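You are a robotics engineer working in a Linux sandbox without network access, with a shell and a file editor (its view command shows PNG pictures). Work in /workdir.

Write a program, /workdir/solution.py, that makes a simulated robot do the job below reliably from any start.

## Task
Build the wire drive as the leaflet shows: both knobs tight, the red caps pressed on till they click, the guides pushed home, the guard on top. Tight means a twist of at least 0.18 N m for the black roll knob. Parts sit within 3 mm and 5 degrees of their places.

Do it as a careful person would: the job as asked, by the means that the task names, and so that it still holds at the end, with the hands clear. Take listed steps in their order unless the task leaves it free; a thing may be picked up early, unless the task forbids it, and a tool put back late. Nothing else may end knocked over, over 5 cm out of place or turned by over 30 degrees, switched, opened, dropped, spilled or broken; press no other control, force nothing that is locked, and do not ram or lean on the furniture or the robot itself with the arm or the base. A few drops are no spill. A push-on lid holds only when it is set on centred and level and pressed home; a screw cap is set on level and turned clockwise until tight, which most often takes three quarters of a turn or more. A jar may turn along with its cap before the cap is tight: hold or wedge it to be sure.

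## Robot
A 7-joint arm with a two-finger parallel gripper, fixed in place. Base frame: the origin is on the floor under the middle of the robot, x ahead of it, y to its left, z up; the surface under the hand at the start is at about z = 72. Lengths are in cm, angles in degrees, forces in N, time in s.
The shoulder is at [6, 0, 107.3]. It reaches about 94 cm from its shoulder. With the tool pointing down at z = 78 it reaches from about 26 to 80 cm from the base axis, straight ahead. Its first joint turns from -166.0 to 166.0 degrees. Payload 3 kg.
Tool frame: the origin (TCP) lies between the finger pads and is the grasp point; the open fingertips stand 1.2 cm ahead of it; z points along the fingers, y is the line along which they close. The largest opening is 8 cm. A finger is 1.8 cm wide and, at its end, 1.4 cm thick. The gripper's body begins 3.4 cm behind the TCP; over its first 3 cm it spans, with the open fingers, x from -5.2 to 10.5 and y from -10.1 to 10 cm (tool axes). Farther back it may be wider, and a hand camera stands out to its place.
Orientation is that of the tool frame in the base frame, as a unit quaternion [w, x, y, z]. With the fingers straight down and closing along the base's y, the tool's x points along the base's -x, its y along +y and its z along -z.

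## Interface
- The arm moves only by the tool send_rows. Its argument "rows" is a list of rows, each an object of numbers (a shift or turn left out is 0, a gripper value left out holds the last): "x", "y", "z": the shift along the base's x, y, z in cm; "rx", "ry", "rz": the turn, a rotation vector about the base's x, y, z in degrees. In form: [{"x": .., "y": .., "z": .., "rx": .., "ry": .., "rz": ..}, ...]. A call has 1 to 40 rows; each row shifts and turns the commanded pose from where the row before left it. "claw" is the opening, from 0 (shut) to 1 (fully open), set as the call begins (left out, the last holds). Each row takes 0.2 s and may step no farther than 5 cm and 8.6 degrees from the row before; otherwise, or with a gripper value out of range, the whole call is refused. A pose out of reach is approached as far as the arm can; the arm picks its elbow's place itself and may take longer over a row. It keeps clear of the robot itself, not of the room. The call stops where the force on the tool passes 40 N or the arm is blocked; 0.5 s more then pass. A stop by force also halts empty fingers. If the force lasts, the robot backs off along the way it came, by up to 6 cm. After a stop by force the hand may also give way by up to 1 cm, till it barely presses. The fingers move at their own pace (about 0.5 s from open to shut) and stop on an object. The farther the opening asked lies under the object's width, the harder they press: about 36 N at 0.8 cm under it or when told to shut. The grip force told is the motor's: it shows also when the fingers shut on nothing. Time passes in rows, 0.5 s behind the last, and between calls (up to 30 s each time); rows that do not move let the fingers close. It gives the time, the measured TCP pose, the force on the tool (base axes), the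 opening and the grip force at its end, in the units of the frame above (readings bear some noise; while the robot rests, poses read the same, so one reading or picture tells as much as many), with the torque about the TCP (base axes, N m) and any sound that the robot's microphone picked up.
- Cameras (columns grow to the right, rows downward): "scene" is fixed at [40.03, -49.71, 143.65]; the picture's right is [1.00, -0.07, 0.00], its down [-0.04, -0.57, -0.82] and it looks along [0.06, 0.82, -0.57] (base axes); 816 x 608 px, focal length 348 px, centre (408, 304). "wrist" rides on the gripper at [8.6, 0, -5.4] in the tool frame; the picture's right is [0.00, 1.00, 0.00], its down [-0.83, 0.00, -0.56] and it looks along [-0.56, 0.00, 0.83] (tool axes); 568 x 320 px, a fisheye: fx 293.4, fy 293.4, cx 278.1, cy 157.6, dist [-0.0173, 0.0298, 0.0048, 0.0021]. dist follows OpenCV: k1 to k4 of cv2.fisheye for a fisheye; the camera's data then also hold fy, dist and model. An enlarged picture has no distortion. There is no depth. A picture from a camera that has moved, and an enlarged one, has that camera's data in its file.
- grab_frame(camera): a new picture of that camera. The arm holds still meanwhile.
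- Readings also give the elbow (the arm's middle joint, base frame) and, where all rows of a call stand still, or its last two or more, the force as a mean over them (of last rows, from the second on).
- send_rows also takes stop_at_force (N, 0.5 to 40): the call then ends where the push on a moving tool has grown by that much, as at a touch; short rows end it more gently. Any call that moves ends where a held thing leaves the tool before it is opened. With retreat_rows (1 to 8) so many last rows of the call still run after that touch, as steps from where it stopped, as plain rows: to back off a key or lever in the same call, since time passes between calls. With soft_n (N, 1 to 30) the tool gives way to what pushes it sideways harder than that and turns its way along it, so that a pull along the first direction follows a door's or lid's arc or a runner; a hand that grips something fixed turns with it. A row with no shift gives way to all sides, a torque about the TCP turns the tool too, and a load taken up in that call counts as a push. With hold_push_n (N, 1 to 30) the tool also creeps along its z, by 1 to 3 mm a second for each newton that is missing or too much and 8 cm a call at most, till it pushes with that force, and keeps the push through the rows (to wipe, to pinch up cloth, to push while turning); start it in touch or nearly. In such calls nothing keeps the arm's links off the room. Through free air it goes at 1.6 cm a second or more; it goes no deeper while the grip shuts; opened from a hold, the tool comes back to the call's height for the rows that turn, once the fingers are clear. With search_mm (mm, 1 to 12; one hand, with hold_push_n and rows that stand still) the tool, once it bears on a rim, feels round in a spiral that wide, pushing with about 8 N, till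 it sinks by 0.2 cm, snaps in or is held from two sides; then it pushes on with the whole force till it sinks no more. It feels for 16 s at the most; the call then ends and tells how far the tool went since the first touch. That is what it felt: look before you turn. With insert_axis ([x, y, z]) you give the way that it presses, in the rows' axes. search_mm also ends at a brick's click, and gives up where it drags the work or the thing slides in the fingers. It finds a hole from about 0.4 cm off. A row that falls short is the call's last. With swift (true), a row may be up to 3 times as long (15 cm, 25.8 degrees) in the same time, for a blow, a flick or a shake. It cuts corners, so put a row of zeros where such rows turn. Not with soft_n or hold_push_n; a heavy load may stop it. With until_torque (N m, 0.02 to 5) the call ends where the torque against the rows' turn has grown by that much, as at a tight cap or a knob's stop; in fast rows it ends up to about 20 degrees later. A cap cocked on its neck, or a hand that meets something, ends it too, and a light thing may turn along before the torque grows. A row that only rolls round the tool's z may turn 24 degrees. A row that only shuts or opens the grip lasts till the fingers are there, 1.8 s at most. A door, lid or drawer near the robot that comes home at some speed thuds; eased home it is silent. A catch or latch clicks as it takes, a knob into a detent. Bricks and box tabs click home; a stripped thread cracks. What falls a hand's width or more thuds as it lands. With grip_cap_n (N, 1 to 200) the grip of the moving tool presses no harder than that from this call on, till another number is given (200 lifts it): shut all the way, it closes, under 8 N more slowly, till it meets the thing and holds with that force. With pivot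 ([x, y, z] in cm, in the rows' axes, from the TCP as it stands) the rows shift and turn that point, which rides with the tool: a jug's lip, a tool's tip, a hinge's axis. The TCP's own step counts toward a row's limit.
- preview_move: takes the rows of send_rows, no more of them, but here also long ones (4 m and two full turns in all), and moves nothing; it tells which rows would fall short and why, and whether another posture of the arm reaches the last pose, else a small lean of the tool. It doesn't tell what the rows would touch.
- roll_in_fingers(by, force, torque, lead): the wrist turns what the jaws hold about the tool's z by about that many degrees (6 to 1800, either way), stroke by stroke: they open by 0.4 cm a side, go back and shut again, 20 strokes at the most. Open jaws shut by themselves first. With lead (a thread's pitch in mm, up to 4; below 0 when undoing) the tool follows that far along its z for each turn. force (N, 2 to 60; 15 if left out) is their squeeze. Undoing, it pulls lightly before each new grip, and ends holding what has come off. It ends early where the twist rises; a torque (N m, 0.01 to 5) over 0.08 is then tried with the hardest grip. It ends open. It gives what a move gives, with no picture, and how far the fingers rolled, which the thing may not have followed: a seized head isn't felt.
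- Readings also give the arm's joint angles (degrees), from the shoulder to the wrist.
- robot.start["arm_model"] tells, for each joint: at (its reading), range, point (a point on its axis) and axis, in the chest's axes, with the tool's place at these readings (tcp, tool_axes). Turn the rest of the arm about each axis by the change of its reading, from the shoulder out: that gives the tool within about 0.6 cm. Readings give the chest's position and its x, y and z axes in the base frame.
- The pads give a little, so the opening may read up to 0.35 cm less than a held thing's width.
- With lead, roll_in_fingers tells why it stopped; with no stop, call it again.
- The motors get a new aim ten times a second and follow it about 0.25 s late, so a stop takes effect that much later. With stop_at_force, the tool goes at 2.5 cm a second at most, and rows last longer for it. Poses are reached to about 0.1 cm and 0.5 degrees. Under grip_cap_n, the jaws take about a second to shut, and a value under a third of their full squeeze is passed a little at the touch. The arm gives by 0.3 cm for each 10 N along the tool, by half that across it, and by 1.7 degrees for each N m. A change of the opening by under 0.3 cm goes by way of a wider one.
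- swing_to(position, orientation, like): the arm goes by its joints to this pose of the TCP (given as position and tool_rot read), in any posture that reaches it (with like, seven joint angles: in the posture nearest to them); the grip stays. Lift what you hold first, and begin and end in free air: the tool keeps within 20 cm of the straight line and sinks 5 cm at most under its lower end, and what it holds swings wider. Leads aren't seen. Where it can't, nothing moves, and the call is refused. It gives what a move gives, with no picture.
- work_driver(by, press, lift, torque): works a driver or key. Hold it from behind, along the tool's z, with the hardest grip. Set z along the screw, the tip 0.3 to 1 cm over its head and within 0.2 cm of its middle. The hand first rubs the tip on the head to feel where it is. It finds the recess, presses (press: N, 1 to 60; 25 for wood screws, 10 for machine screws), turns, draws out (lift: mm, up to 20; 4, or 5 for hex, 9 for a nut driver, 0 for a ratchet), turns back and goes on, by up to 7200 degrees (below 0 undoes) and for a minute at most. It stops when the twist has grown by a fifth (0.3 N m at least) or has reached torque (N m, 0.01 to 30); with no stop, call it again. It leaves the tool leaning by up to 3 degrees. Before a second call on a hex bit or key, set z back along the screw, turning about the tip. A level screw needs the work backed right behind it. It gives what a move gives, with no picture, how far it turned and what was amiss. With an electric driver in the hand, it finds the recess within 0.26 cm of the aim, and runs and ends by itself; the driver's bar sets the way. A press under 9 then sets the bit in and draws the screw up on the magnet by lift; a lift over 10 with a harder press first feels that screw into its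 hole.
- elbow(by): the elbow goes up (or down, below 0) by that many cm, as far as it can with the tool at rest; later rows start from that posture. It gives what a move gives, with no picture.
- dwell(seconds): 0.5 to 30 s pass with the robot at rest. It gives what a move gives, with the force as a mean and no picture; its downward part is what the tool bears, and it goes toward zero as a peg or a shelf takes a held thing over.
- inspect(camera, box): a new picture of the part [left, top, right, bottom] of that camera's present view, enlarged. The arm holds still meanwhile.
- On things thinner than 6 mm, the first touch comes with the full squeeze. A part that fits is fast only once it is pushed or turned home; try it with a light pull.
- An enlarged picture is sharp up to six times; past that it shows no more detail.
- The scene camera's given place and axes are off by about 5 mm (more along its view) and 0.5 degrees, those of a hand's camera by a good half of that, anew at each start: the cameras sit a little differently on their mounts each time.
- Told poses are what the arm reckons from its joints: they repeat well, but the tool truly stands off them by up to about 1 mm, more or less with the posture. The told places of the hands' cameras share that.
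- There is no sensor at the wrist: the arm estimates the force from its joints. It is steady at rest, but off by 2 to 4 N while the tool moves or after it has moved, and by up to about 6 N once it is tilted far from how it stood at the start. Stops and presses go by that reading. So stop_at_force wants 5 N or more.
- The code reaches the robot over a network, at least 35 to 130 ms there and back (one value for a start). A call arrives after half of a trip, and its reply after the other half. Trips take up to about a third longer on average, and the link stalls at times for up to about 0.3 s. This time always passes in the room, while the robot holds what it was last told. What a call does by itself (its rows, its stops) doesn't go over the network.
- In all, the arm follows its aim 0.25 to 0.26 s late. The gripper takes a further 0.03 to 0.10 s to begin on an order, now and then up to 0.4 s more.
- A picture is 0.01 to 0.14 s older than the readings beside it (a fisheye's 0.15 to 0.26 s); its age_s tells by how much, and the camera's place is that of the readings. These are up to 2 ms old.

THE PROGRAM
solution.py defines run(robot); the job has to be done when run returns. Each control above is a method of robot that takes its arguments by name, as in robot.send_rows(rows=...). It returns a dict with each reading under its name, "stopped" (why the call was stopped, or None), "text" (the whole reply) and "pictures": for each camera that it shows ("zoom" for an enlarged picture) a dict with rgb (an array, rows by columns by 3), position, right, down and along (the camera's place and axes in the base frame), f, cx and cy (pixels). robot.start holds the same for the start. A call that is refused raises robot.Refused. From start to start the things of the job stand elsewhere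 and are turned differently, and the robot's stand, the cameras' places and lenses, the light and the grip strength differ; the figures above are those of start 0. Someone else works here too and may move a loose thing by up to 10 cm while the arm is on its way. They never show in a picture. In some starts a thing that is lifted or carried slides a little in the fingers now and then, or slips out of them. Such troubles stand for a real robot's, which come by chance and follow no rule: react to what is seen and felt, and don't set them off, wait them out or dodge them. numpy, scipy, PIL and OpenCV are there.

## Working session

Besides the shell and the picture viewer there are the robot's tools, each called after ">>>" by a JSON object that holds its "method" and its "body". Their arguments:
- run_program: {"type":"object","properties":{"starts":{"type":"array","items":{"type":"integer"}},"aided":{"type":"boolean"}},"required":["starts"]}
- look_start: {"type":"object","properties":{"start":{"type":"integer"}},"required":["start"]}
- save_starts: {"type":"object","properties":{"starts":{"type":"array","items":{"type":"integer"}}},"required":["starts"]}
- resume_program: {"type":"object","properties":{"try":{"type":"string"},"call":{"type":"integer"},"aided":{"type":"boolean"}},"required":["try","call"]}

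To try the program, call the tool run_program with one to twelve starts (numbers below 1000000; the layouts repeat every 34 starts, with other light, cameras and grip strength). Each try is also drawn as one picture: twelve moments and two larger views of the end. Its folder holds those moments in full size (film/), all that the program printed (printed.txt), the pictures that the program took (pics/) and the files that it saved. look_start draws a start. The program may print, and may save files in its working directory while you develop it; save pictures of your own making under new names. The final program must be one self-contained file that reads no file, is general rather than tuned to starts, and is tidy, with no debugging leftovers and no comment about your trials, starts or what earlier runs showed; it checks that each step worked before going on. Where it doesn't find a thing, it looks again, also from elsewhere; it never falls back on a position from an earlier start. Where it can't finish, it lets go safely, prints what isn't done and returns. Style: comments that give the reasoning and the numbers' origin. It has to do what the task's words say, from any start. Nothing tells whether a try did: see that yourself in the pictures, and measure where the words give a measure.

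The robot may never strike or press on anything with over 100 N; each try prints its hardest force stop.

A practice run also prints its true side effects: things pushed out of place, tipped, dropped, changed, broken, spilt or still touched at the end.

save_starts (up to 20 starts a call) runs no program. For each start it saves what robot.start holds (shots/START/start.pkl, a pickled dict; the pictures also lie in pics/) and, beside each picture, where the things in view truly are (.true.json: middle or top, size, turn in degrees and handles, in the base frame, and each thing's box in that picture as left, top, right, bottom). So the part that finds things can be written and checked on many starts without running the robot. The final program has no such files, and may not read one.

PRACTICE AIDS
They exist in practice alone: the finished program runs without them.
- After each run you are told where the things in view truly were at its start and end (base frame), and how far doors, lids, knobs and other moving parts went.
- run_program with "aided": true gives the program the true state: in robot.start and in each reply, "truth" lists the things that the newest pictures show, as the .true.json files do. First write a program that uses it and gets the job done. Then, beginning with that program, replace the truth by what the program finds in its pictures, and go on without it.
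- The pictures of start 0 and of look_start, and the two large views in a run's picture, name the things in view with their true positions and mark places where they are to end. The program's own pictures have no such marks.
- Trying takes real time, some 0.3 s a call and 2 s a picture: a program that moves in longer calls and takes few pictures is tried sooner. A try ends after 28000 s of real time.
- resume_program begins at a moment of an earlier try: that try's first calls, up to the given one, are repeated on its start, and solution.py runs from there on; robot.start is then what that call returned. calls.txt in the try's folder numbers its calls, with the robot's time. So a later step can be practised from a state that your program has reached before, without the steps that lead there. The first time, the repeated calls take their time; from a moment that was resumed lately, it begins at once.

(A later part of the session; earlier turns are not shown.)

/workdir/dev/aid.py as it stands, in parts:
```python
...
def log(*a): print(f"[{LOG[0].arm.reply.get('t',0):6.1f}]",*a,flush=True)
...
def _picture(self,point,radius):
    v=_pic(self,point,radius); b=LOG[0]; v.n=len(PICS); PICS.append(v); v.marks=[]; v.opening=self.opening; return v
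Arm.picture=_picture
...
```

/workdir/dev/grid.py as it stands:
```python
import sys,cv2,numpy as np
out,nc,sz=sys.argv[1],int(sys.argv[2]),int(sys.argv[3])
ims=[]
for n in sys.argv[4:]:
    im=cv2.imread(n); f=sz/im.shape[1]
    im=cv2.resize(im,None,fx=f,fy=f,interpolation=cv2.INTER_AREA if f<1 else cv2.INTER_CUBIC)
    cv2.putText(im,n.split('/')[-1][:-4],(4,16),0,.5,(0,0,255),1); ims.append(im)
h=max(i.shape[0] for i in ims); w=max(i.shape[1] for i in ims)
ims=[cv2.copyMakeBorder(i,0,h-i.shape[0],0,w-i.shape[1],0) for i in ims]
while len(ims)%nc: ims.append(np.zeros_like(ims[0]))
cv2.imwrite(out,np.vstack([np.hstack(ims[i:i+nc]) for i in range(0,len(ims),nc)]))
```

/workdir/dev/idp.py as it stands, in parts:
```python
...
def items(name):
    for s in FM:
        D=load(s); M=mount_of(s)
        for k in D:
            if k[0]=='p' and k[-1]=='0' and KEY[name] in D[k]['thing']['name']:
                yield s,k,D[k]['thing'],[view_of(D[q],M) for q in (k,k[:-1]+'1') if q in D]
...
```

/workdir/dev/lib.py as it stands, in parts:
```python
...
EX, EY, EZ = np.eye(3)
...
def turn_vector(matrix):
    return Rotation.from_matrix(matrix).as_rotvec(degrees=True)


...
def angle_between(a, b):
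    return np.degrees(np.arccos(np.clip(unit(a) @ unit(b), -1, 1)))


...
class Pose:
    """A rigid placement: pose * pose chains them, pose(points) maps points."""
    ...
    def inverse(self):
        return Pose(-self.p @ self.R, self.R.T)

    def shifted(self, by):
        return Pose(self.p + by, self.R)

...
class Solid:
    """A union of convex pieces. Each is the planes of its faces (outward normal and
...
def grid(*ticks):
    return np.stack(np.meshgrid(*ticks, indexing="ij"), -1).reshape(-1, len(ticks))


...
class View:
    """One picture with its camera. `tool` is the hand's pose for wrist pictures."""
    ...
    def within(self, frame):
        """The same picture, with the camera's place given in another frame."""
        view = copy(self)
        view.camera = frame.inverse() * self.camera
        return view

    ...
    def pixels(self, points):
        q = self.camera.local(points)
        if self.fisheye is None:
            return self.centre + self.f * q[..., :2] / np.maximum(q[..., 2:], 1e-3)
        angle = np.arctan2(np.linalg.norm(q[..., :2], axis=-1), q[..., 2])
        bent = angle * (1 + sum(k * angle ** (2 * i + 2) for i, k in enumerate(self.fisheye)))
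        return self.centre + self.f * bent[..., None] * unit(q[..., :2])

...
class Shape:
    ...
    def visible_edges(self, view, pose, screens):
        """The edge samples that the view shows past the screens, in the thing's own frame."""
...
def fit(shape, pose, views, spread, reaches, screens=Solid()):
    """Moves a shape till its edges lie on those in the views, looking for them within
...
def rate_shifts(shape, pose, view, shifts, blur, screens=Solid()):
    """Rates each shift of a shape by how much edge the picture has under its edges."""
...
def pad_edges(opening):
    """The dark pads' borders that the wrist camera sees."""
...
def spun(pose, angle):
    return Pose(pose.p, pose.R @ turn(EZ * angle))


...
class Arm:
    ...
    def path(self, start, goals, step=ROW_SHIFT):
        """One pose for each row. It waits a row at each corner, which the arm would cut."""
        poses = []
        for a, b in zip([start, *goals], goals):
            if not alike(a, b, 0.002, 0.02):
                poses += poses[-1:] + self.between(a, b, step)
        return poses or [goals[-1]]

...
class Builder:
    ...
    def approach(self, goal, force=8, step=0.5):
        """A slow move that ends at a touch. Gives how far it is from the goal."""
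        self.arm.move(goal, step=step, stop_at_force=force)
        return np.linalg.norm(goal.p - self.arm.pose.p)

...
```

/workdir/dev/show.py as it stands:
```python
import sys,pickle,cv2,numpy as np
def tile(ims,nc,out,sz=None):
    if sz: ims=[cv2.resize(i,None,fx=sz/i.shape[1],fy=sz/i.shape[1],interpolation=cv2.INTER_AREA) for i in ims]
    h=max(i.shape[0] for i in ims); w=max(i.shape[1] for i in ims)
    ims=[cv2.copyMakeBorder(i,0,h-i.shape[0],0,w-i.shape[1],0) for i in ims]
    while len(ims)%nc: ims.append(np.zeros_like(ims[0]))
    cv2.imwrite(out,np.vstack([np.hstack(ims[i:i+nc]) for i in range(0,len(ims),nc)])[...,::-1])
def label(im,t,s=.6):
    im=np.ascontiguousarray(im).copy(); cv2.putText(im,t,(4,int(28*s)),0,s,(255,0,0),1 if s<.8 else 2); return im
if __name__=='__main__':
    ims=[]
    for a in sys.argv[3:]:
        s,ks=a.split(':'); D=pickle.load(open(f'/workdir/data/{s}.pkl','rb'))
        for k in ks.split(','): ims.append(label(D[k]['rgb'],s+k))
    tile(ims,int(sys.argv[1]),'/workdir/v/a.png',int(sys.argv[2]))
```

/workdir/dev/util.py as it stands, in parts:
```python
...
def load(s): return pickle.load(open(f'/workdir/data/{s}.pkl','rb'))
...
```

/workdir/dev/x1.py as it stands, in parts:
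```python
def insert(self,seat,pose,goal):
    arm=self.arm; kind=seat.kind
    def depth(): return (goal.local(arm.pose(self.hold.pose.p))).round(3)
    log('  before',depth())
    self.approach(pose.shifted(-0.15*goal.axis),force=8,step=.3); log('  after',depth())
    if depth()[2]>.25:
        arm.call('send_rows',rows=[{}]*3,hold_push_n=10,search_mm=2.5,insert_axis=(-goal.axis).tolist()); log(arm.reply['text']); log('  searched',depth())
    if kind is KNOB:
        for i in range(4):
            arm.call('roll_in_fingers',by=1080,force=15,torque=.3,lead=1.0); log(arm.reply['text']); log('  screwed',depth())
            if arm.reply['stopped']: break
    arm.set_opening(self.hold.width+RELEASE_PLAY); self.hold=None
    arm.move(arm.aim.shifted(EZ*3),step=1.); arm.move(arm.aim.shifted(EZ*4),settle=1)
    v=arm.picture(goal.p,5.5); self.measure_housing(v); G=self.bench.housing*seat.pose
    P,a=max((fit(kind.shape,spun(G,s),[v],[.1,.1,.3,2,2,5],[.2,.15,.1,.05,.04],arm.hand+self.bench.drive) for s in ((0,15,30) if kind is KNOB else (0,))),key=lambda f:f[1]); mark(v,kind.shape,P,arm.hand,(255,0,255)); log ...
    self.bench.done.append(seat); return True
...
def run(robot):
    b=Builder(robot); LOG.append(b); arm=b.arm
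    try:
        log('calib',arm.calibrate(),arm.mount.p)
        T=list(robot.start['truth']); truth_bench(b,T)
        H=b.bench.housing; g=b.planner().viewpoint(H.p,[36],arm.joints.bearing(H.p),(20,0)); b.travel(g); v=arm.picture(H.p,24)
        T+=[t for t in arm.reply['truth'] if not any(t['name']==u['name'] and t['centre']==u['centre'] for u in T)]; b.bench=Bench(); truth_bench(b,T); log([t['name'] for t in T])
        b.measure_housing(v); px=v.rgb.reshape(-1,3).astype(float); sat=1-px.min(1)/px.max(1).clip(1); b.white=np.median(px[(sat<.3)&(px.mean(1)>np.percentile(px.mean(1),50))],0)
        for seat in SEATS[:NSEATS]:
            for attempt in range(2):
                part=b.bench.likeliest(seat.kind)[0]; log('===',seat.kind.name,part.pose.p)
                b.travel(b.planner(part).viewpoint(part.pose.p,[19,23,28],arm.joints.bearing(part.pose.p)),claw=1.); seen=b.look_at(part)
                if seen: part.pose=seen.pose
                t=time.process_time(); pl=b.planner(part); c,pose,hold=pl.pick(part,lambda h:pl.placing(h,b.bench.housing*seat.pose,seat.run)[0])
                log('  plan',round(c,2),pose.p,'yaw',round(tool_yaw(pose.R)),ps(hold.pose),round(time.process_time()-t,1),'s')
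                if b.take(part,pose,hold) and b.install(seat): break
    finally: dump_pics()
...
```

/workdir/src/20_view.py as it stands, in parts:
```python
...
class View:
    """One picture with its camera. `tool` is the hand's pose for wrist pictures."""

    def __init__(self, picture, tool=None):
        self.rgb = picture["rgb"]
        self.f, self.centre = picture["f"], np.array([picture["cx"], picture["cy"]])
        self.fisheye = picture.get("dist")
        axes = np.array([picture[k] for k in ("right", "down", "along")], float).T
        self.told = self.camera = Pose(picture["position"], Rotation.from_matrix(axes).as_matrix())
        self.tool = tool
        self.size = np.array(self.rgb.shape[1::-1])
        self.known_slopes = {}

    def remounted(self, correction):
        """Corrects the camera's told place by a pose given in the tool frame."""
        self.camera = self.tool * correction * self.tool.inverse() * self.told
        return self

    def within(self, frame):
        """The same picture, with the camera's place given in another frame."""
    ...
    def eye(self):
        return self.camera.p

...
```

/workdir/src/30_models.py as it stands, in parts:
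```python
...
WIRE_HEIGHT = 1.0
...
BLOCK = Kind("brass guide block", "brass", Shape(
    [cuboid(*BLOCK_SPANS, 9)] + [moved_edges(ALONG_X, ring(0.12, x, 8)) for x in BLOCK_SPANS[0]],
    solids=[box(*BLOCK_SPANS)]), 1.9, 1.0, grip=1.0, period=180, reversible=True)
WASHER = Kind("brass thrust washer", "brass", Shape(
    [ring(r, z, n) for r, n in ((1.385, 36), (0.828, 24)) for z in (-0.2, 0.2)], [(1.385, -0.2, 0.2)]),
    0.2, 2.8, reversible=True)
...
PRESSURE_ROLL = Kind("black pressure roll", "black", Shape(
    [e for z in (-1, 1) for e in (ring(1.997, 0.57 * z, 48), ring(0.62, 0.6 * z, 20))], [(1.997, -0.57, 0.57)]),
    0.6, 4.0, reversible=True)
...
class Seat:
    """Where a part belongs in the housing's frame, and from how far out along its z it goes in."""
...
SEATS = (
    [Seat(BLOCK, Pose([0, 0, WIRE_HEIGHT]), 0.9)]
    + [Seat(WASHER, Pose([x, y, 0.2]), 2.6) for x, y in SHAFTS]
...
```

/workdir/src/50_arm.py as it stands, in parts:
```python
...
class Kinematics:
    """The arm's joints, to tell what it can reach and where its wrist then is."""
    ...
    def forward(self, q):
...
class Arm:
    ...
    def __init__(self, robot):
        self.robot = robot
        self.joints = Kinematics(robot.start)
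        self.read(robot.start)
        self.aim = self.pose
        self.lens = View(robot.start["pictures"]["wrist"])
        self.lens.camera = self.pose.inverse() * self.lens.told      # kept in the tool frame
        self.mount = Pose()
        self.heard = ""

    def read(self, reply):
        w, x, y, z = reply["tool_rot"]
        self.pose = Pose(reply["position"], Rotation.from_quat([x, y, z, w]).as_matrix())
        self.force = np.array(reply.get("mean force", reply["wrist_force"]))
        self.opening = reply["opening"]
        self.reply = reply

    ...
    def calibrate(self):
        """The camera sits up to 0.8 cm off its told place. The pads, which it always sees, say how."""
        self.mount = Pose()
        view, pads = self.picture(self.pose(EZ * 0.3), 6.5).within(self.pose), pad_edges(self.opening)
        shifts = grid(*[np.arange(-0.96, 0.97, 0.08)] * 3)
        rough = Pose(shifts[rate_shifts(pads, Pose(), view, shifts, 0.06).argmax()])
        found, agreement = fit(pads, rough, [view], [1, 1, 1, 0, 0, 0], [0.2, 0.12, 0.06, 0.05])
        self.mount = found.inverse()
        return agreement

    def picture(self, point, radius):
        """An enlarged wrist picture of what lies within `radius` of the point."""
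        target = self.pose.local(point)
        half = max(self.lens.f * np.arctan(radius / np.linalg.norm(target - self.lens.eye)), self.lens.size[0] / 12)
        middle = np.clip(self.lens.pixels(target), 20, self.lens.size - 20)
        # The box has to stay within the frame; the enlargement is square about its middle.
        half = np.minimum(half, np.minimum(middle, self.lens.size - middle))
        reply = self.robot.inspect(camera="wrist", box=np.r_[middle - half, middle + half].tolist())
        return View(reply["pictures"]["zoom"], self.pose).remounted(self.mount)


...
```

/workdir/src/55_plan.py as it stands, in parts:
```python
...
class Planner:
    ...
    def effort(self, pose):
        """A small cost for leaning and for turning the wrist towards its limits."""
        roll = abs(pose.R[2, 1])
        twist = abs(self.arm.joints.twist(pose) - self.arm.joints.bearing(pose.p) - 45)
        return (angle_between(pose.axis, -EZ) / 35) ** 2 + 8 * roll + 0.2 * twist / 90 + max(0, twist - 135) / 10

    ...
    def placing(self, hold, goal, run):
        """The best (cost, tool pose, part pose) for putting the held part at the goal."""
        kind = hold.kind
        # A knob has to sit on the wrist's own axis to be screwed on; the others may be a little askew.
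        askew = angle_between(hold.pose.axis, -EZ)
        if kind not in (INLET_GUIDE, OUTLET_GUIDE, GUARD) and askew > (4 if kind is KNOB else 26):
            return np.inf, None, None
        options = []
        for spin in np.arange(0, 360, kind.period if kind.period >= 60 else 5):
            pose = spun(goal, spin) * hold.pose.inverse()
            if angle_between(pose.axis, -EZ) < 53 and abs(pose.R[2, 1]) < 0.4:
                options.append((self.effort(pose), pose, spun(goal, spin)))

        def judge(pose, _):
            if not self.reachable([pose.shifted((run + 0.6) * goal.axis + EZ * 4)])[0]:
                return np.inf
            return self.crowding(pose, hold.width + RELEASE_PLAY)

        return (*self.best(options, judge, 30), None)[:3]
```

```bash
cd /workdir && R=runs/009_start30 && python3 dev/grid.py v/g.jpg 3 568 $R/m003.jpg $R/m004.jpg $R/m005.jpg $R/m006.jpg $R/m007.jpg $R/m008.jpg
```

```text
(no output)
```

View /workdir/v/g.jpg

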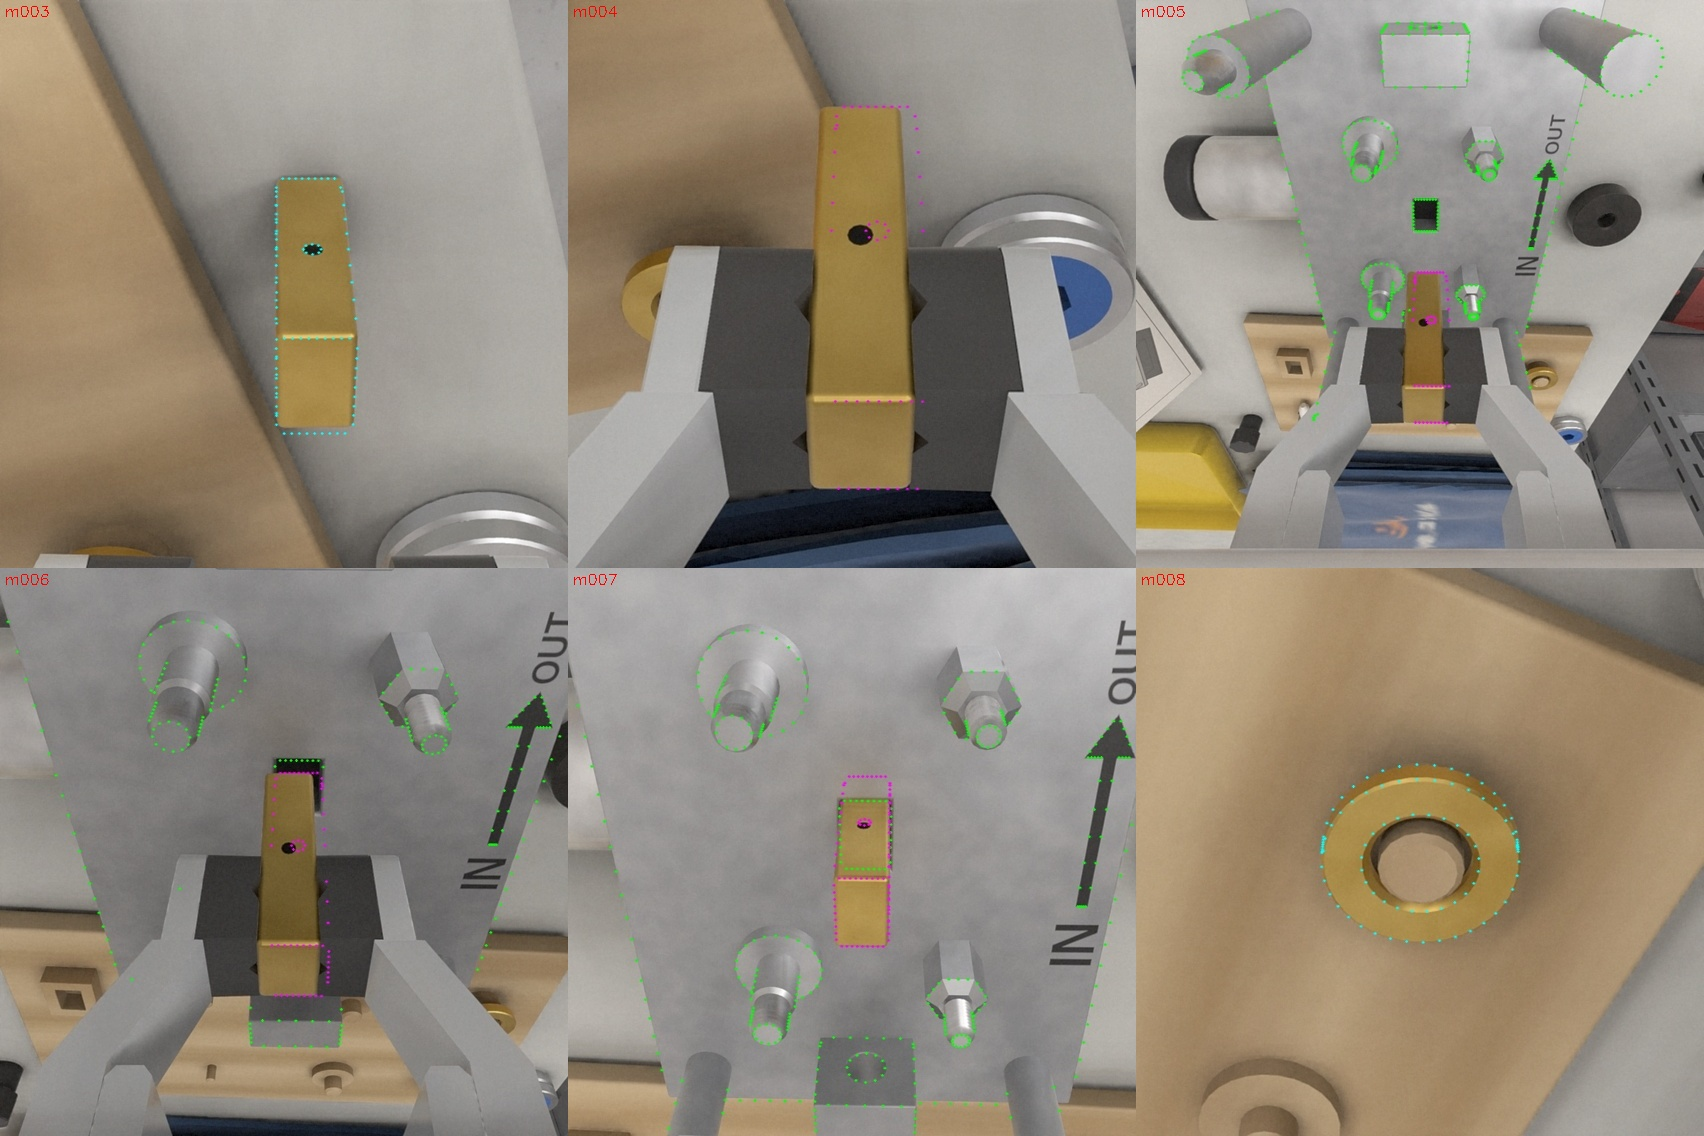

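```bash
cd /workdir && cat dev/util.py; cat > dev/rv.py <<'E'
import sys,pickle; sys.path.insert(0,'/workdir/dev')
from lib import *
np.set_printoptions(suppress=True,precision=3,linewidth=170)
def views(run):
    out=[]
    for d in pickle.load(open(f'/workdir/runs/{run}/views.pkl','rb')):
        R=d['cam'][1]
        v=View(dict(rgb=d['rgb'],f=d['f'],cx=d['c'][0],cy=d['c'][1],right=R[:,0],down=R[:,1],along=R[:,2],position=d['cam'][0]),Pose(*d['tool']))
        v.opening=d['opening']; v.note=d['note']; out.append(v)
    return out
def draw(v,items,name,scale=1):
    im=(255*(v.rgb/255.)**.75).astype(np.uint8).copy()
    if scale!=1: im=cv2.resize(im,None,fx=scale,fy=scale,interpolation=cv2.INTER_CUBIC)
    for shape,pose,scr,col in items:
        for u in v.pixels(pose(shape.visible_edges(v,pose,scr)[:,:3])): cv2.circle(im,tuple((((u+.5)*scale-.5)*16).astype(int).tolist()),12,col,-1,cv2.LINE_AA,4)
    cv2.imwrite(name,im[...,::-1])
E
cat > dev/t1.py <<'E'
from rv import *
V=views('009_start30')
for i in (0,1,4,5,6):
    v=V[i].within(V[i].tool); pads=pad_edges(v.opening)
    sh=grid(*[np.arange(-.4,.41,.04)]*3); r=Pose(sh[rate_shifts(pads,Pose(),v,sh,.04).argmax()])
    P,a=fit(pads,r,[v],[1,1,1,0,0,0],[.12,.06,.05,.03]); print(i,v.opening,P.p,round(a,2),v.camera.p,turn_vector(v.camera.R),v.f)
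    draw(v,[(pads,P,Solid(),(255,0,255))],f'/workdir/v/t{i}.jpg')
E
cd dev && python3 t1.py && cd .. && python3 dev/grid.py v/g.jpg 2 568 v/t0.jpg v/t4.jpg
```

```text
import sys,pickle,time; sys.path.insert(0,'/workdir/dev')
from lib import *
from show import tile,label
np.set_printoptions(suppress=True,precision=3,linewidth=170)
def load(s): return pickle.load(open(f'/workdir/data/{s}.pkl','rb'))
def view_of(d,mount=None):
    v=View(d,Pose(d['tcp'],d['R'])); v.opening=d['opening']
    return v.remounted(mount) if mount is not None else v
def overlay(v,items,zoom=2,gamma=.7,screens=Solid()):
    im=cv2.resize((255*(v.rgb/255.)**gamma).astype(np.uint8),None,fx=zoom,fy=zoom,interpolation=cv2.INTER_CUBIC)
    for shape,pose in items:
        for u in v.pixels(pose(shape.visible_edges(v,pose,screens)[:,:3])):
            cv2.circle(im,tuple((((u+.5)*zoom-.5)*16).astype(int).tolist()),20,(0,255,0),-1,cv2.LINE_AA,4)
    return im
FM={36:[0.391,-0.491,-0.48],37:[0.336,-0.133,-0.464],42:[0.282,-0.008,0.042],44:[-0.316,0.275,-0.205],46:[-0.053,-0.291,0.321],52:[0.189,0.07,-0.444]}
FR={36:[0.151,-0.132,-0.018],37:[0.076,-0.134,0.026],42:[0.143,-0.128,0.016],44:[-0.073,0.105,-0.043],46:[0.336,-0.014,0.016],52:[-0.005,0.103,0.026]}
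HH={36:[51.602,20.173,78.2,-46.066],37:[18.441,54.652,78.2,-23.493],42:[25.439,51.7,78.2,-0.341],44:[13.772,56.223,78.2,-10.977],46:[23.944,50.685,78.2,-0.049],52:[51.519,27.684,78.2,-40.256]}
def mount_of(s):
    e=np.array([8.6,0,-5.4]); return Pose(e+FM[s],turn(FR[s]))*Pose(-e)
def white_of(D):
    px=np.vstack([D[f's{i}']['rgb'][200:380].reshape(-1,3) for i in range(6)]).astype(float)
    sat=1-px.min(1)/px.max(1).clip(1); return np.median(px[(sat<.3)&(px.mean(1)>np.percentile(px.mean(1),50))],0)
0 8.0 [ 0.089  0.059 -0.28 ] 0.93 [ 8.58  0.09 -5.37] [-26.818 -26.785  87.085] 395.7
1 8.0 [-0.1   -0.059 -0.047] 0.94 [ 8.382 -0.025 -5.144] [-26.79  -26.758  87.089] 378.5
4 0.97 [ 0.009 -0.173 -0.032] 0.84 [ 8.467 -0.142 -5.111] [-26.709 -26.86   87.046] 918.6
5 0.97 [ 0.02  -0.201 -0.013] 0.98 [ 8.511 -0.162 -5.127] [-26.742 -26.816  87.104] 364.1
6 0.97 [ 0.029 -0.187  0.017] 0.96 [ 8.506 -0.167 -5.078] [-26.857 -26.762  87.077] 534.9
```

View /workdir/v/g.jpg

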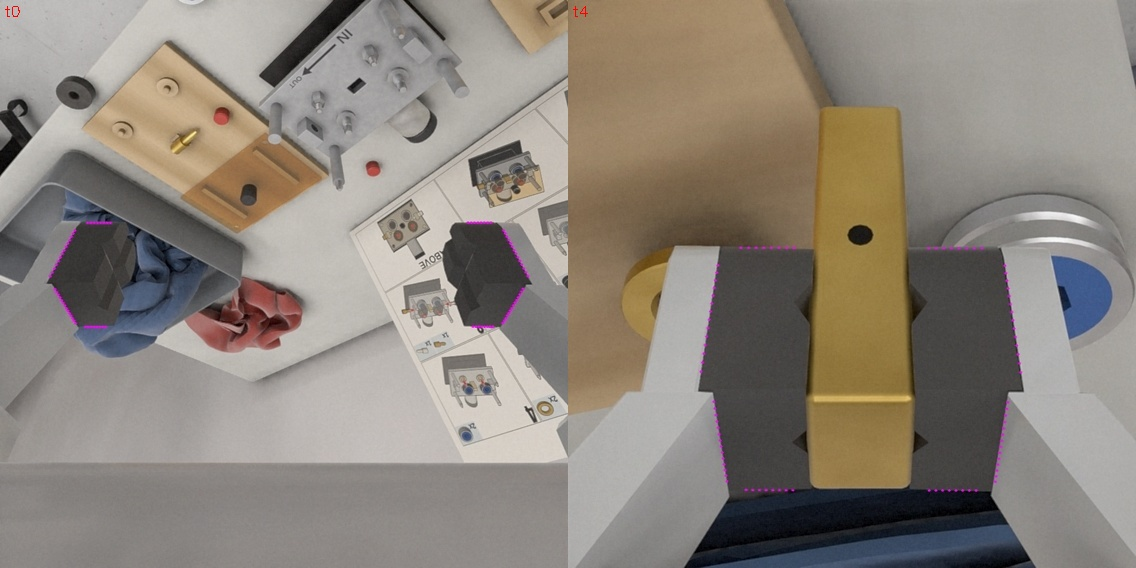

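```bash
cd /workdir && cat runs/009_start30/pics/015_zoom.json; echo; cat dev/collect.py | head -30; cat > dev/t2.py <<'E'
from util import *
for s in (36,37,42,44,46,52):
    D=load(s); A=[];b=[]
    ks=[k for k in D if isinstance(D[k],dict) and 'tcp' in D[k]]
    for k in ks:
        d=D[k]; A.append(np.c_[d['R'],np.eye(3)]); b.append(np.array(d['position'])-d['tcp'])
    A=np.vstack(A);b=np.concatenate(b); x=np.linalg.lstsq(A,b,rcond=None)[0]; r=(A@x-b).reshape(-1,3)
    x0=np.linalg.lstsq(A[:,:3],b,rcond=None)[0]; r0=(A[:,:3]@x0-b).reshape(-1,3)
    print(s,len(ks),x,'res',r.std(0),'without',r0.std(0))
E
cd dev; python3 t2.py
```

```text
{"position": [30.89, 36.93, 85.37], "right": [-0.8949, -0.4462, 0.0078], "down": [-0.366, 0.744, 0.5591], "along": [-0.2553, 0.4975, -0.8291], "f": 918.6, "cx": 294.9, "cy": -39.2, "age_s": 0.228}

import pickle,time
def run(robot):
    arm=Arm(robot); K=arm.joints; T=robot.start['truth']; D={'truth':list(T),'start':robot.start}
    def shot(name,P,r):
        v=arm.picture(P,r); D[name]=dict(rgb=v.rgb,f=v.f,cx=v.centre[0],cy=v.centre[1],position=v.told.p,right=v.told.R[:,0],down=v.told.R[:,1],along=v.told.R[:,2],tcp=arm.pose.p,R=arm.pose.R,q=arm.reply['joint angles'],opening=arm.opening,P=P)
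        for t in arm.reply.get('truth',[]):
            if not any(t['name']==u['name'] and t['centre']==u['centre'] for u in D['truth']): D['truth'].append(t)
    def go(cands,**kw):
        ok=K.solve(cands)[0]
        if not ok.any(): print('unreachable',cands[0].p); return False
        g=cands[int(np.argmax(ok))]
        if not arm.move(g,settle=1,**kw) or np.linalg.norm(arm.pose.p-g.p)>.3: print('short',g.p,arm.pose.p,arm.reply['stopped'],arm.reply['joint angles'])
        return True
    def aimed(P,d,yaw,pitch=0):
        R=tool_axes(yaw,pitch); return Pose(P-R@(arm.lens.eye+d*arm.lens.camera.axis),R)
    G=[t for t in T if t['name']=='amber guard'][0]; ty=round(G['yaw']/45)*45
    F=level([*G['centre'][:2],72],ty)*Pose([-22,-7,0])
    for i,(u,v) in enumerate([(-22,-11),(-22,10),(0,10),(0,-11),(24,-11),(24,10)]):
        P=F([u,v,0])
        go([aimed(P,d,ty+90+dy,p) for dy in (0,-20,20,-45,45,-90,90) for p in (20,10,0,-10) for d in (38,)])
        shot(f's{i}',P,24)
    H=[t for t in T if 'housing' in t['name']][0]; c=level(H['centre'],H['yaw'])([0,-2.85,1])
    for i,dy in enumerate([0,90,180,-90]):
        if go([aimed(c,22,K.bearing(c)+dy+e,p) for p in(0,15) for e in (0,-20,20)]): shot(f'h{i}',c,9.5)
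        if i==0:
            arm.set_opening(4); shot('f4',arm.pose([0,0,.3]),3.8)
            arm.set_opening(8); shot('f8',arm.pose([0,0,.3]),6.5)
    i=0
    for t in sorted(D['truth'],key=lambda t:K.bearing(np.array(t['centre']))):
36 31 [ 8.621  0.005 -5.435 -0.016  0.104 -0.04 ] res [0.016 0.017 0.016] without [0.043 0.038 0.018]
37 31 [ 8.616  0.001 -5.379 -0.014  0.095  0.004] res [0.016 0.016 0.016] without [0.039 0.035 0.019]
42 30 [ 8.626 -0.002 -5.448  0.086 -0.002 -0.046] res [0.015 0.011 0.018] without [0.031 0.036 0.018]
44 32 [ 8.619  0.001 -5.381 -0.002 -0.098  0.011] res [0.017 0.019 0.015] without [0.041 0.036 0.018]
46 29 [ 8.616 -0.006 -5.437 -0.024  0.102 -0.051] res [0.015 0.012 0.015] without [0.043 0.036 0.017]
52 30 [ 8.61   0.005 -5.419 -0.112 -0.04  -0.025] res [0.018 0.016 0.016] without [0.043 0.046 0.018]
```

```bash
cd /workdir && grep -o "stopped in row 4[^\[]*" runs/009_start30/printed.txt | head -1
python3 - <<'E'
import re
def sub(f,a,b):
    s=open(f).read(); assert a in s,(f,a); open(f,'w').write(s.replace(a,b))
sub('src/20_view.py','''    """One picture with its camera. `tool` is the hand's pose for wrist pictures."""

    def __init__(self, picture, tool=None):''','''    """One picture with its camera's pose, which is the told one unless another is given."""

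    def __init__(self, picture, camera=None):''')
sub('src/20_view.py','''        self.told = self.camera = Pose(picture["position"], Rotation.from_matrix(axes).as_matrix())
        self.tool = tool
''','''        self.camera = camera or Pose(picture["position"], Rotation.from_matrix(axes).as_matrix())
''')
sub('src/20_view.py','''    def remounted(self, correction):
        """Corrects the camera's told place by a pose given in the tool frame."""
        self.camera = self.tool * correction * self.tool.inverse() * self.told
        return self

''','')
sub('src/50_arm.py','''        self.lens = View(robot.start["pictures"]["wrist"])
        self.lens.camera = self.pose.inverse() * self.lens.told      # kept in the tool frame
        self.mount = Pose()
''','''        self.lens = View(robot.start["pictures"]["wrist"]).within(self.pose)
''')
sub('src/50_arm.py','''        self.mount = Pose()
        view, pads''','''        view, pads''')
sub('src/50_arm.py','''        self.mount = found.inverse()
''','''        self.lens.camera = found.inverse() * self.lens.camera
''')
sub('src/50_arm.py','''        return View(reply["pictures"]["zoom"], self.pose).remounted(self.mount)''','''        # The camera's told place strays by 1 mm from the told tool, to which it is in truth fixed.
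        return View(reply["pictures"]["zoom"], self.pose * self.lens.camera)''')
sub('src/30_models.py','[Seat(BLOCK, Pose([0, 0, WIRE_HEIGHT]), 0.9)]','[Seat(BLOCK, Pose([0, 0, 0.9]), 1.0)]')
sub('src/55_plan.py','''        for spin in np.arange(0, 360, kind.period if kind.period >= 60 else 5):
            pose = spun(goal, spin) * hold.pose.inverse()
            if angle_between(pose.axis, -EZ) < 53 and abs(pose.R[2, 1]) < 0.4:
                options.append((self.effort(pose), pose, spun(goal, spin)))
''','''        drops = (0, 0.15, 0.3, 0.5) if kind in (WASHER, PRESSURE_ROLL) else (0,)
        for spin, drop in grid(np.arange(0, 360, kind.period if kind.period >= 60 else 5), drops):
            release = spun(goal, spin).shifted(EZ * drop)
            pose = release * hold.pose.inverse()
            if angle_between(pose.axis, -EZ) < 53 and abs(pose.R[2, 1]) < 0.4:
                options.append((self.effort(pose) + 3 * drop, pose, release))
''')
sub('dev/aid.py',"v.opening=self.opening; return v","v.opening=self.opening; v.tool=self.pose; return v")
sub('dev/x1.py',"arm.mount.p","arm.lens.eye")
sub('dev/x1.py',"log(arm.reply['text']); log('  searched'","log('  searched'")
sub('dev/x1.py',"self.approach(pose.shifted(-0.15*goal.axis),force=8,step=.3)","self.approach(pose.shifted(-0.1*goal.axis),force=8,step=.3)")
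sub('dev/rv.py',"position=d['cam'][0]),Pose(*d['tool']))","position=d['cam'][0])); v.tool=Pose(*d['tool'])")
sub('dev/util.py',"""    v=View(d,Pose(d['tcp'],d['R'])); v.opening=d['opening']
    return v.remounted(mount) if mount is not None else v""","""    v=View(d); v.tool=Pose(d['tcp'],d['R']); v.opening=d['opening']
    if mount is not None: v.camera=v.tool*mount*v.tool.inverse()*v.camera
    return v""")
sub('dev/x1.py',"        log('calib'","        print({k:(v if k!='pictures' and k!='truth' else 0) for k,v in robot.inspect(camera='wrist',box=[100,100,200,200]).items()})\n        log('calib'")
E
dev/build.sh dev/aid.py dev/x1.py
```

```text
stopped in row 4: the force on the tool changed by as much as was asked; the commanded pose now lies on the row's line, as far along as the tool got 
```

>>> {"method": "run_program", "body": {"starts": [30], "aided": true}}

```text
start 30: the program crashed; ended at 170 s after 75 calls; force stops 0; side effects: drive roll0 is still touched; picture: runs/010_start30/film.png
truly, at the start (base frame, cm): wire drive housing middle [55.0, 42.3, 78.1], turned -42.0 degrees; brass thrust washer middle [26.7, 51.8, 74.2], turned -45.0 degrees; blue drive roll middle [19.9, 50.1, 72.6], turned -134.0 degrees; black pressure roll middle [57.8, 8.7, 72.6], turned -141.0 degrees; brass thrust washer middle [32.7, 45.8, 74.2], turned -45.0 degrees; blue drive roll middle [44.8, 23.8, 72.6], turned -7.0 degrees; black pressure roll middle [42.9, 34.6, 72.6], turned 160.0 degrees; white inlet guide middle [41.2, 65.7, 73.9], turned 45.0 degrees; brass outlet guide middle [63.8, 20.8, 73.9], turned -136.0 degrees; brass guide block middle [26.7, 44.3, 73.9], turned -63.0 degrees; amber guard middle [71.8, 28.3, 75.2],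 turned -46.0 degrees; black roll knob middle [42.6, 73.7, 73.4], turned -176.0 degrees; red axle cap middle [69.7, 44.7, 72.7], turned 69.0 degrees; black roll knob middle [40.7, 28.1, 73.4], turned 3.0 degrees; red axle cap middle [60.1, 25.6, 73.9], turned -129.0 degrees; roll board middle [36.8, 55.9, 73.3], turned -45.0 degrees
truly, at the end (base frame, cm): wire drive housing middle [55.1, 42.3, 78.1], turned -41.0 degrees; blue drive roll middle [19.9, 50.1, 77.6], turned -133.0 degrees; black pressure roll middle [57.8, 8.7, 72.6], turned -141.0 degrees; blue drive roll middle [44.8, 23.8, 72.6], turned -7.0 degrees; black pressure roll middle [42.9, 34.6, 72.6], turned 160.0 degrees; brass outlet guide middle [63.8, 20.8, 73.9], turned -136.0 degrees; brass guide block middle [53.1, 40.1, 79.1], turned -41.0 degrees; amber guard middle [71.8, 28.3, 75.2], turned -46.0 degrees; black roll knob middle [42.6, 73.7, 73.4], turned -176.0 degrees; black roll knob middle [40.7, 28.1, 73.4], turned 3.0 degrees; red axle cap middle [60.1, 25.6, 73.9], turned -129.0 degrees; roll board middle [36.8, 55.9, 73.3], turned -45.0 degrees; folded blue t-shirt middle [18.3, 77.4, 74.9], turned -44.0 degrees; folded blue t-shirt middle [18.4, 78.1, 72.9], turned -46.0 degrees
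.25 36.4  79.72] err [-0.009  0.071  0.143] F [-1.6 -0.9  3.8] M [0.1, -0.06, -0.15] op 3.22 | None []
[ 143.8]    send_rows n=3 {} -> [54.25 36.34 82.61] err [-0.014 -0.005  0.027] F [-2.   2.3 -2.3] M [-0.26, -0.16, -0.15] op 3.25 | None []
[ 144.8]    send_rows n=2 {} -> [54.24 36.35 86.59] err [-0.026  0.012 -0.011] F [-0.6  1.9 -0.9] M [-0.25, -0.04, -0.13] op 3.25 | None []
[ 144.8]   housing #19 a=0.76 [53.203 40.13  78.226] [ -0.1  -0.1 -41.7]
[ 144.8]   seated 0.88 [ 0.015 -0.035  0.029] [ 0.5 -0.6  0. ]
[ 144.8] === blue drive roll [19.9 50.1 72.6]
[ 149.3]    send_rows n=18 {'claw': 1.0} -> [19.29 47.95 83.27] err [-0.062 -0.027  0.048] F [0.2 2.5 1.5] M [-0.33, 0.14, -0.11] op 8.0 | None []
[ 149.3]   found #20 0.1s [('bluroll', np.float64(0.85), [19.99, 50.09, 72.56], 0)]
[ 149.3]   plan 6.3 [19.646 49.99  73.55 ] yaw -164 [ 0.   -0.    1.05] [-166.5   44.6  -29.4] 8.9 s
[ 163.2]    send_rows n=21 {'claw': 0.6125} -> [19.69 50.07 78.58] err [0.044 0.08  0.03 ] F [-0.7  2.1  1.5] M [-0.28, -0.14, -0.1] op 4.9 | None []
[ 163.2]   found #21 0.2s [('bluroll', np.float64(0.86), [19.99, 50.07, 72.58], 0)]
[ 164.3]    send_rows n=1 {} -> [19.6  49.98 77.33] err [-0.043  0.011 -0.035] F [-1.1  2.7  1. ] M [-0.33, -0.14, -0.1] op 4.9 | None []
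[ 166.5]    send_rows n=8 {'stop_at_force': 8} -> [19.66 50.   73.59] err [0.017 0.031 0.025] F [-2.2  0.7  1.3] M [-0.14, -0.26, -0.1] op 4.9 | None []
[ 167.5]    send_rows n=1 {'claw': 0.0} -> [19.66 49.98 73.6 ] err [0.014 0.005 0.03 ] F [-2.5  0.8  0.7] M [-0.17, -0.3, -0.14] op 3.94 | None []
[ 168.5]    send_rows n=2 {} -> [19.66 49.98 75.66] err [0.011 0.004 0.084] F [ 0.2  2.1 -0.7] M [-0.17, -0.1, -0.23] op 3.94 | None []
[ 169.5]    send_rows n=2 {} -> [19.66 50.05 78.58] err [0.014 0.06  0.03 ] F [-1.6  3.7 -1.7] M [-0.4, -0.27, -0.25] op 3.94 | None []
[ 169.5]   hold #22 a=0.90 open 3.94 [-0.052 -0.003  1.019] axis [ 0.339  0.005 -0.941] spin -31.8
Traceback (most recent call last):
  File "solution.py", line 1365, in run
    if b.take(part,pose,hold) and b.install(seat): break
                                  ~~~~~~~~~^^^^^^
  File "solution.py", line 1271, in install
    out = goal.axis * (seat.run + 0.5)
          ^^^^^^^^^
AttributeError: 'NoneType' object has no attribute 'axis'
```

```bash
cd /workdir && R=runs/010_start30; head -1 $R/printed.txt | cut -c1-600; grep -v "send_rows n=[0-9]* {} " $R/printed.txt | sed -n 2,90p | cut -c1-250 | sed 's/stopped in row/SR/; s/the force on the tool changed by as much as was asked.*/touch/'
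```

```text
{'stopped': None, 'text': '4.46 times; it has an f, cx and cy of its own', '4.46 times; it has an f, cx and cy of its own': '', 'truth': 0, 'pictures': 0}
[   0.0] calib 0.921036704908789 [ 8.491  0.029 -5.09 ]
[   2.7] ['wire drive housing', 'brass thrust washer', 'blue drive roll', 'black pressure roll', 'brass thrust washer', 'blue drive roll', 'black pressure roll', 'white inlet guide', 'brass outlet guide', 'brass guide block', 'amber guard', 'black ro
[   2.7]   housing #1 a=0.72 [53.098 39.959 78.247] [ -0.1   0.  -42. ]
[   2.7] === brass guide block [26.7 44.3 73.9]
[   6.2]    send_rows n=13 {'claw': 1.0} -> [25.78 42.28 84.48] err [-0.028 -0.017 -0.042] F [-0.2  1.2  0.8] M [-0.17, -0.03, -0.02] op 8.0 | None []
[   6.2]   found #2 0.2s [('brablock', np.float64(0.64), [26.69, 44.47, 73.67], 1)]
[   6.2]   plan 0.21 [26.703 44.482 75.021] yaw -243 [0.   0.   1.35] [  0. 180.   0.] 0.2 s
[   9.3]    send_rows n=10 {'claw': 0.2375} -> [26.72 44.43 80.01] err [ 0.017 -0.052 -0.011] F [ 0.8  2.1 -0.1] M [-0.23, 0.13, 0.04] op 1.9 | None []
[   9.3]   found #3 0.2s [('brablock', np.float64(0.83), [26.63, 44.33, 73.93], 0)]
[  12.6]    send_rows n=8 {'stop_at_force': 8} -> [26.64 44.35 75.34] err [0.017 0.017 0.064] F [1.  2.2 2. ] M [-0.21, 0.19, 0.04] op 1.9 | None []
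[  13.6]    send_rows n=1 {'claw': 0.0} -> [26.63 44.3  75.33] err [ 0.003 -0.036  0.041] F [1.8 2.4 2.8] M [-0.22, 0.32, 0.03] op 0.95 | None []
[  15.5]   hold #4 a=0.79 open 0.95 [-0.118  0.011  1.494] axis [-0.014 -0.005 -1.   ] spin 179.2
[  18.9]   hold #5 a=0.93 open 0.95 [-0.197  0.01   1.553] axis [-0.026 -0.002 -1.   ] spin 179.2
[  18.9]   housing #5 a=0.80 [53.101 40.062 78.181] [ -0.2  -0.1 -42.1]
[  20.6]   hold #6 a=0.86 open 0.95 [-0.111  0.009  1.494] axis [-0.02  -0.004 -1.   ] spin 179.1
[  20.6]   housing #6 a=0.64 [53.14  40.062 78.208] [ -0.2  -0.1 -42. ]
[  21.8]   before [-0.031  0.006  1.279]
[  23.2]    send_rows n=5 {'stop_at_force': 8} -> [53.26 39.91 81.52] err [ 0.017 -0.068  1.02 ] F [-1.7  1.4  1.2] M [-0.15, -0.02, -0.06] op 0.95 | SR 4: touch
[  23.2]   after [-0.064  0.043  0.919]
[  29.8]    send_rows n=3 {'hold_push_n': 10, 'search_mm': 2.5, 'insert_axis': [0.0009996168674816963, -0.0043664806563098665, -0.999989967256071]} -> [53.08 40.12 80.47] err None F [-1.   0.6  6.9] M [-0.28, 0.02, -0.04] op 0.95 | SR 3: 
[  29.8]   searched [ 0.227 -0.001 -0.128]
[  30.9]    send_rows n=1 {'claw': 0.18125} -> [53.08 40.11 80.45] err [-0.014 -0.003  0.186] F [-0.6  3.   1. ] M [-0.26, -0.02, -0.04] op 1.46 | None []
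[  33.1]   housing #7 a=0.72 [53.171 40.078 78.222] [ -0.2  -0.2 -42. ]
[  33.1]   seated 0.88 [ 0.    -0.02  -0.052] [ 0.2 -1.3  0.1]
[  33.1] === brass thrust washer [26.7 51.8 74.2]
[  36.6]    send_rows n=13 {'claw': 1.0} -> [25.91 49.75 84.93] err [-0.013  0.001  0.108] F [-1.   1.   1.4] M [-0.08, 0.02, 0.01] op 7.97 | None []
[  36.6]   found #8 0.3s [('brawasher', np.float64(0.64), [26.75, 51.71, 74.25], 2)]
[  36.6]   plan 3.18 [26.762 51.745 75.15 ] yaw 80 [0.  0.  0.9] [ 115.7 -137.9   -0. ] 63.0 s
[  68.4]    send_rows n=6 {'claw': 0.46249999999999997} -> [26.75 51.67 80.18] err [-0.012 -0.075  0.03 ] F [-1.2  0.3 -0.2] M [0.01, -0.03, 0.04] op 3.73 | None []
[  68.4]   found #9 0.3s [('brawasher', np.float64(0.62), [26.75, 51.72, 74.19], 2)]
[  71.8]    send_rows n=8 {'stop_at_force': 8} -> [26.72 51.71 75.14] err [-0.028 -0.046  0.048] F [-1.8  1.6  1.3] M [-0.14, -0.05, 0.0] op 3.73 | None []
[  72.8]    send_rows n=1 {'claw': 0.0} -> [26.71 51.7  75.14] err [-0.033 -0.047  0.039] F [-1.9  1.7  0.8] M [-0.13, -0.07, -0.03] op 2.68 | None []
[  74.8]   hold #10 a=0.80 open 2.68 [-0.146  0.     0.932] axis [ 0.014 -0.022 -1.   ] spin -100.0
[  79.7]   hold #11 a=0.88 open 2.68 [-0.167  0.001  0.949] axis [ 0.017 -0.024 -1.   ] spin -100.0
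[  79.7]   housing #11 a=0.83 [53.12  40.072 78.212] [ -0.2  -0.2 -41.9]
[  81.2]   hold #12 a=0.91 open 2.68 [-0.184 -0.001  0.959] axis [ 0.019 -0.022 -1.   ] spin -100.0
[  81.2]   housing #12 a=0.74 [53.121 40.062 78.236] [ -0.2  -0.2 -42.1]
[  82.4]   before [-0.006  0.023  2.873]
[  85.0]    send_rows n=10 {'stop_at_force': 8} -> [49.31 40.75 79.78] err [-0.007  0.058 -0.007] F [-1.5  3.   1. ] M [-0.37, -0.14, -0.08] op 2.68 | None []
[  85.0]   after [ 0.034  0.042 -0.107]
[  86.0]    send_rows n=1 {'claw': 0.40625} -> [49.32 40.75 79.8 ] err [0.004 0.047 0.015] F [-1.9  1.2  1.1] M [-0.16, -0.16, -0.05] op 3.28 | None []
[  88.2]   housing #13 a=0.78 [53.143 40.074 78.213] [ -0.1  -0.2 -42. ]
[  88.2]   seated 0.9 [ 0.039 -0.002  0.031] [-0.4 -1.3 -0. ]
[  88.2] === brass thrust washer [32.7 45.8 74.2]
[  91.6]    send_rows n=13 {'claw': 1.0} -> [31.57 43.96 84.77] err [-0.06   0.074 -0.052] F [-0.4  2.7  1.7] M [-0.26, 0.1, 0.05] op 8.0 | None []
[  91.6]   found #14 0.3s [('brawasher', np.float64(0.61), [32.71, 45.77, 74.23], 2)]
[  91.6]   plan 3.95 [32.721 45.925 74.967] yaw 90 [0.   0.   0.75] [-122.   122.   -10.7] 48.3 s
[ 124.1]    send_rows n=9 {'claw': 0.46249999999999997} -> [32.69 45.88 79.97] err [-0.031 -0.045  0.003] F [-0.5  2.   0.1] M [-0.23, 0.11, 0.03] op 3.65 | None []
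[ 124.1]   found #15 0.3s [('brawasher', np.float64(0.6), [32.73, 45.81, 74.19], 0)]
[ 127.5]    send_rows n=8 {'stop_at_force': 8} -> [32.74 45.9  75.02] err [ 0.013 -0.04   0.087] F [-0.7  4.7  1.8] M [-0.44, 0.07, -0.01] op 3.65 | None []
[ 128.4]    send_rows n=1 {'claw': 0.0} -> [32.73 45.9  75.  ] err [-0.002 -0.017  0.063] F [-0.8  4.7  2.1] M [-0.42, 0.07, -0.02] op 2.65 | None []
[ 130.4]   hold #16 a=0.70 open 2.65 [-0.059  0.003  0.769] axis [ 0.147  0.005 -0.989] spin -89.8
[ 136.0]   hold #17 a=0.84 open 2.65 [-0.077 -0.002  0.783] axis [ 0.145  0.005 -0.989] spin -89.8
[ 136.0]   housing #17 a=0.83 [53.151 40.105 78.181] [ -0.   -0.2 -42. ]
[ 137.7]   hold #18 a=0.78 open 2.65 [-0.078  0.001  0.783] axis [ 0.148  0.009 -0.989] spin -89.8
[ 137.7]   housing #18 a=0.72 [53.14  40.075 78.178] [ -0.   -0.1 -42.1]
[ 138.9]   before [ 0.027 -0.007  2.948]
[ 141.7]    send_rows n=11 {'stop_at_force': 8} -> [54.22 36.4  79.6 ] err [-0.049  0.088  0.028] F [-1.2  1.   1.8] M [-0.15, -0.04, -0.05] op 2.65 | None []
[ 141.7]   after [ 0.062  0.079 -0.072]
[ 142.6]    send_rows n=1 {'claw': 0.40625} -> [54.25 36.4  79.72] err [-0.009  0.071  0.143] F [-1.6 -0.9  3.8] M [0.1, -0.06, -0.15] op 3.22 | None []
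[ 144.8]   housing #19 a=0.76 [53.203 40.13  78.226] [ -0.1  -0.1 -41.7]
[ 144.8]   seated 0.88 [ 0.015 -0.035  0.029] [ 0.5 -0.6  0. ]
[ 144.8] === blue drive roll [19.9 50.1 72.6]
[ 149.3]    send_rows n=18 {'claw': 1.0} -> [19.29 47.95 83.27] err [-0.062 -0.027  0.048] F [0.2 2.5 1.5] M [-0.33, 0.14, -0.11] op 8.0 | None []
[ 149.3]   found #20 0.1s [('bluroll', np.float64(0.85), [19.99, 50.09, 72.56], 0)]
[ 149.3]   plan 6.3 [19.646 49.99  73.55 ] yaw -164 [ 0.   -0.    1.05] [-166.5   44.6  -29.4] 8.9 s
[ 163.2]    send_rows n=21 {'claw': 0.6125} -> [19.69 50.07 78.58] err [0.044 0.08  0.03 ] F [-0.7  2.1  1.5] M [-0.28, -0.14, -0.1] op 4.9 | None []
[ 163.2]   found #21 0.2s [('bluroll', np.float64(0.86), [19.99, 50.07, 72.58], 0)]
[ 166.5]    send_rows n=8 {'stop_at_force': 8} -> [19.66 50.   73.59] err [0.017 0.031 0.025] F [-2.2  0.7  1.3] M [-0.14, -0.26, -0.1] op 4.9 | None []
[ 167.5]    send_rows n=1 {'claw': 0.0} -> [19.66 49.98 73.6 ] err [0.014 0.005 0.03 ] F [-2.5  0.8  0.7] M [-0.17, -0.3, -0.14] op 3.94 | None []
[ 169.5]   hold #22 a=0.90 open 3.94 [-0.052 -0.003  1.019] axis [ 0.339  0.005 -0.941] spin -31.8
Traceback (most recent call last):
  File "solution.py", line 1365, in run
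    if b.take(part,pose,hold) and b.install(seat): break
                                  ~~~~~~~~~^^^^^^
  File "solution.py", line 1271, in install
    out = goal.axis * (seat.run + 0.5)
          ^^^^^^^^^
AttributeError: 'NoneType' object has no attribute 'axis'
```

```bash
cd /workdir/dev && cat > t3.py <<'E'
from util import *
S=pickle.load(open('/workdir/shots/0/start.pkl','rb')); m=S['arm_model']
for k in m: print(k,np.array(m[k]).round(2).tolist())
K=Kinematics(S)
q=np.zeros((1,7)); p,R,pts,ax=K.forward(q); print(p,R,pts,ax)
for s in (1,2,3,7):
    S=pickle.load(open(f'/workdir/shots/{s}/start.pkl','rb')); K=Kinematics(S); print(s,K.shoulder,S['chest position'],S['position'],S['joint angles'])
E
python3 t3.py
```

```text
at [72.05, -5.04, 0.91, 122.2, 0.08, 62.85, 72.84]
range [[-164.0, 164.0], [-99.0, 99.0], [-164.0, 164.0], [6.0, 174.0], [-164.0, 164.0], [-33.0, 179.0], [-209.0, 119.0]]
point [[6.0, 0.0, 0.0], [6.0, 0.0, 0.0], [5.14, -2.64, 31.48], [7.55, 5.22, 32.2], [18.68, 41.48, 22.01], [18.68, 41.48, 22.01], [21.26, 49.89, 11.31]]
axis [[0.0, 0.0, 1.0], [-0.95, 0.31, 0.0], [-0.03, -0.08, 1.0], [-0.96, 0.29, -0.0], [0.26, 0.85, -0.46], [-0.96, 0.29, -0.0], [0.0, -0.0, -1.0]]Traceback (most recent call last):
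  File "/workdir/dev/t3.py", line 3, in <module>
    for k in m: print(k,np.array(m[k]).round(2).tolist())
                        ~~~~~~~~~~~~~~~~~~~~^^^
numpy._core._exceptions._UFuncOutputCastingError: Cannot cast ufunc 'multiply' output from dtype('float64') to dtype('bool') with casting rule 'same_kind'
```

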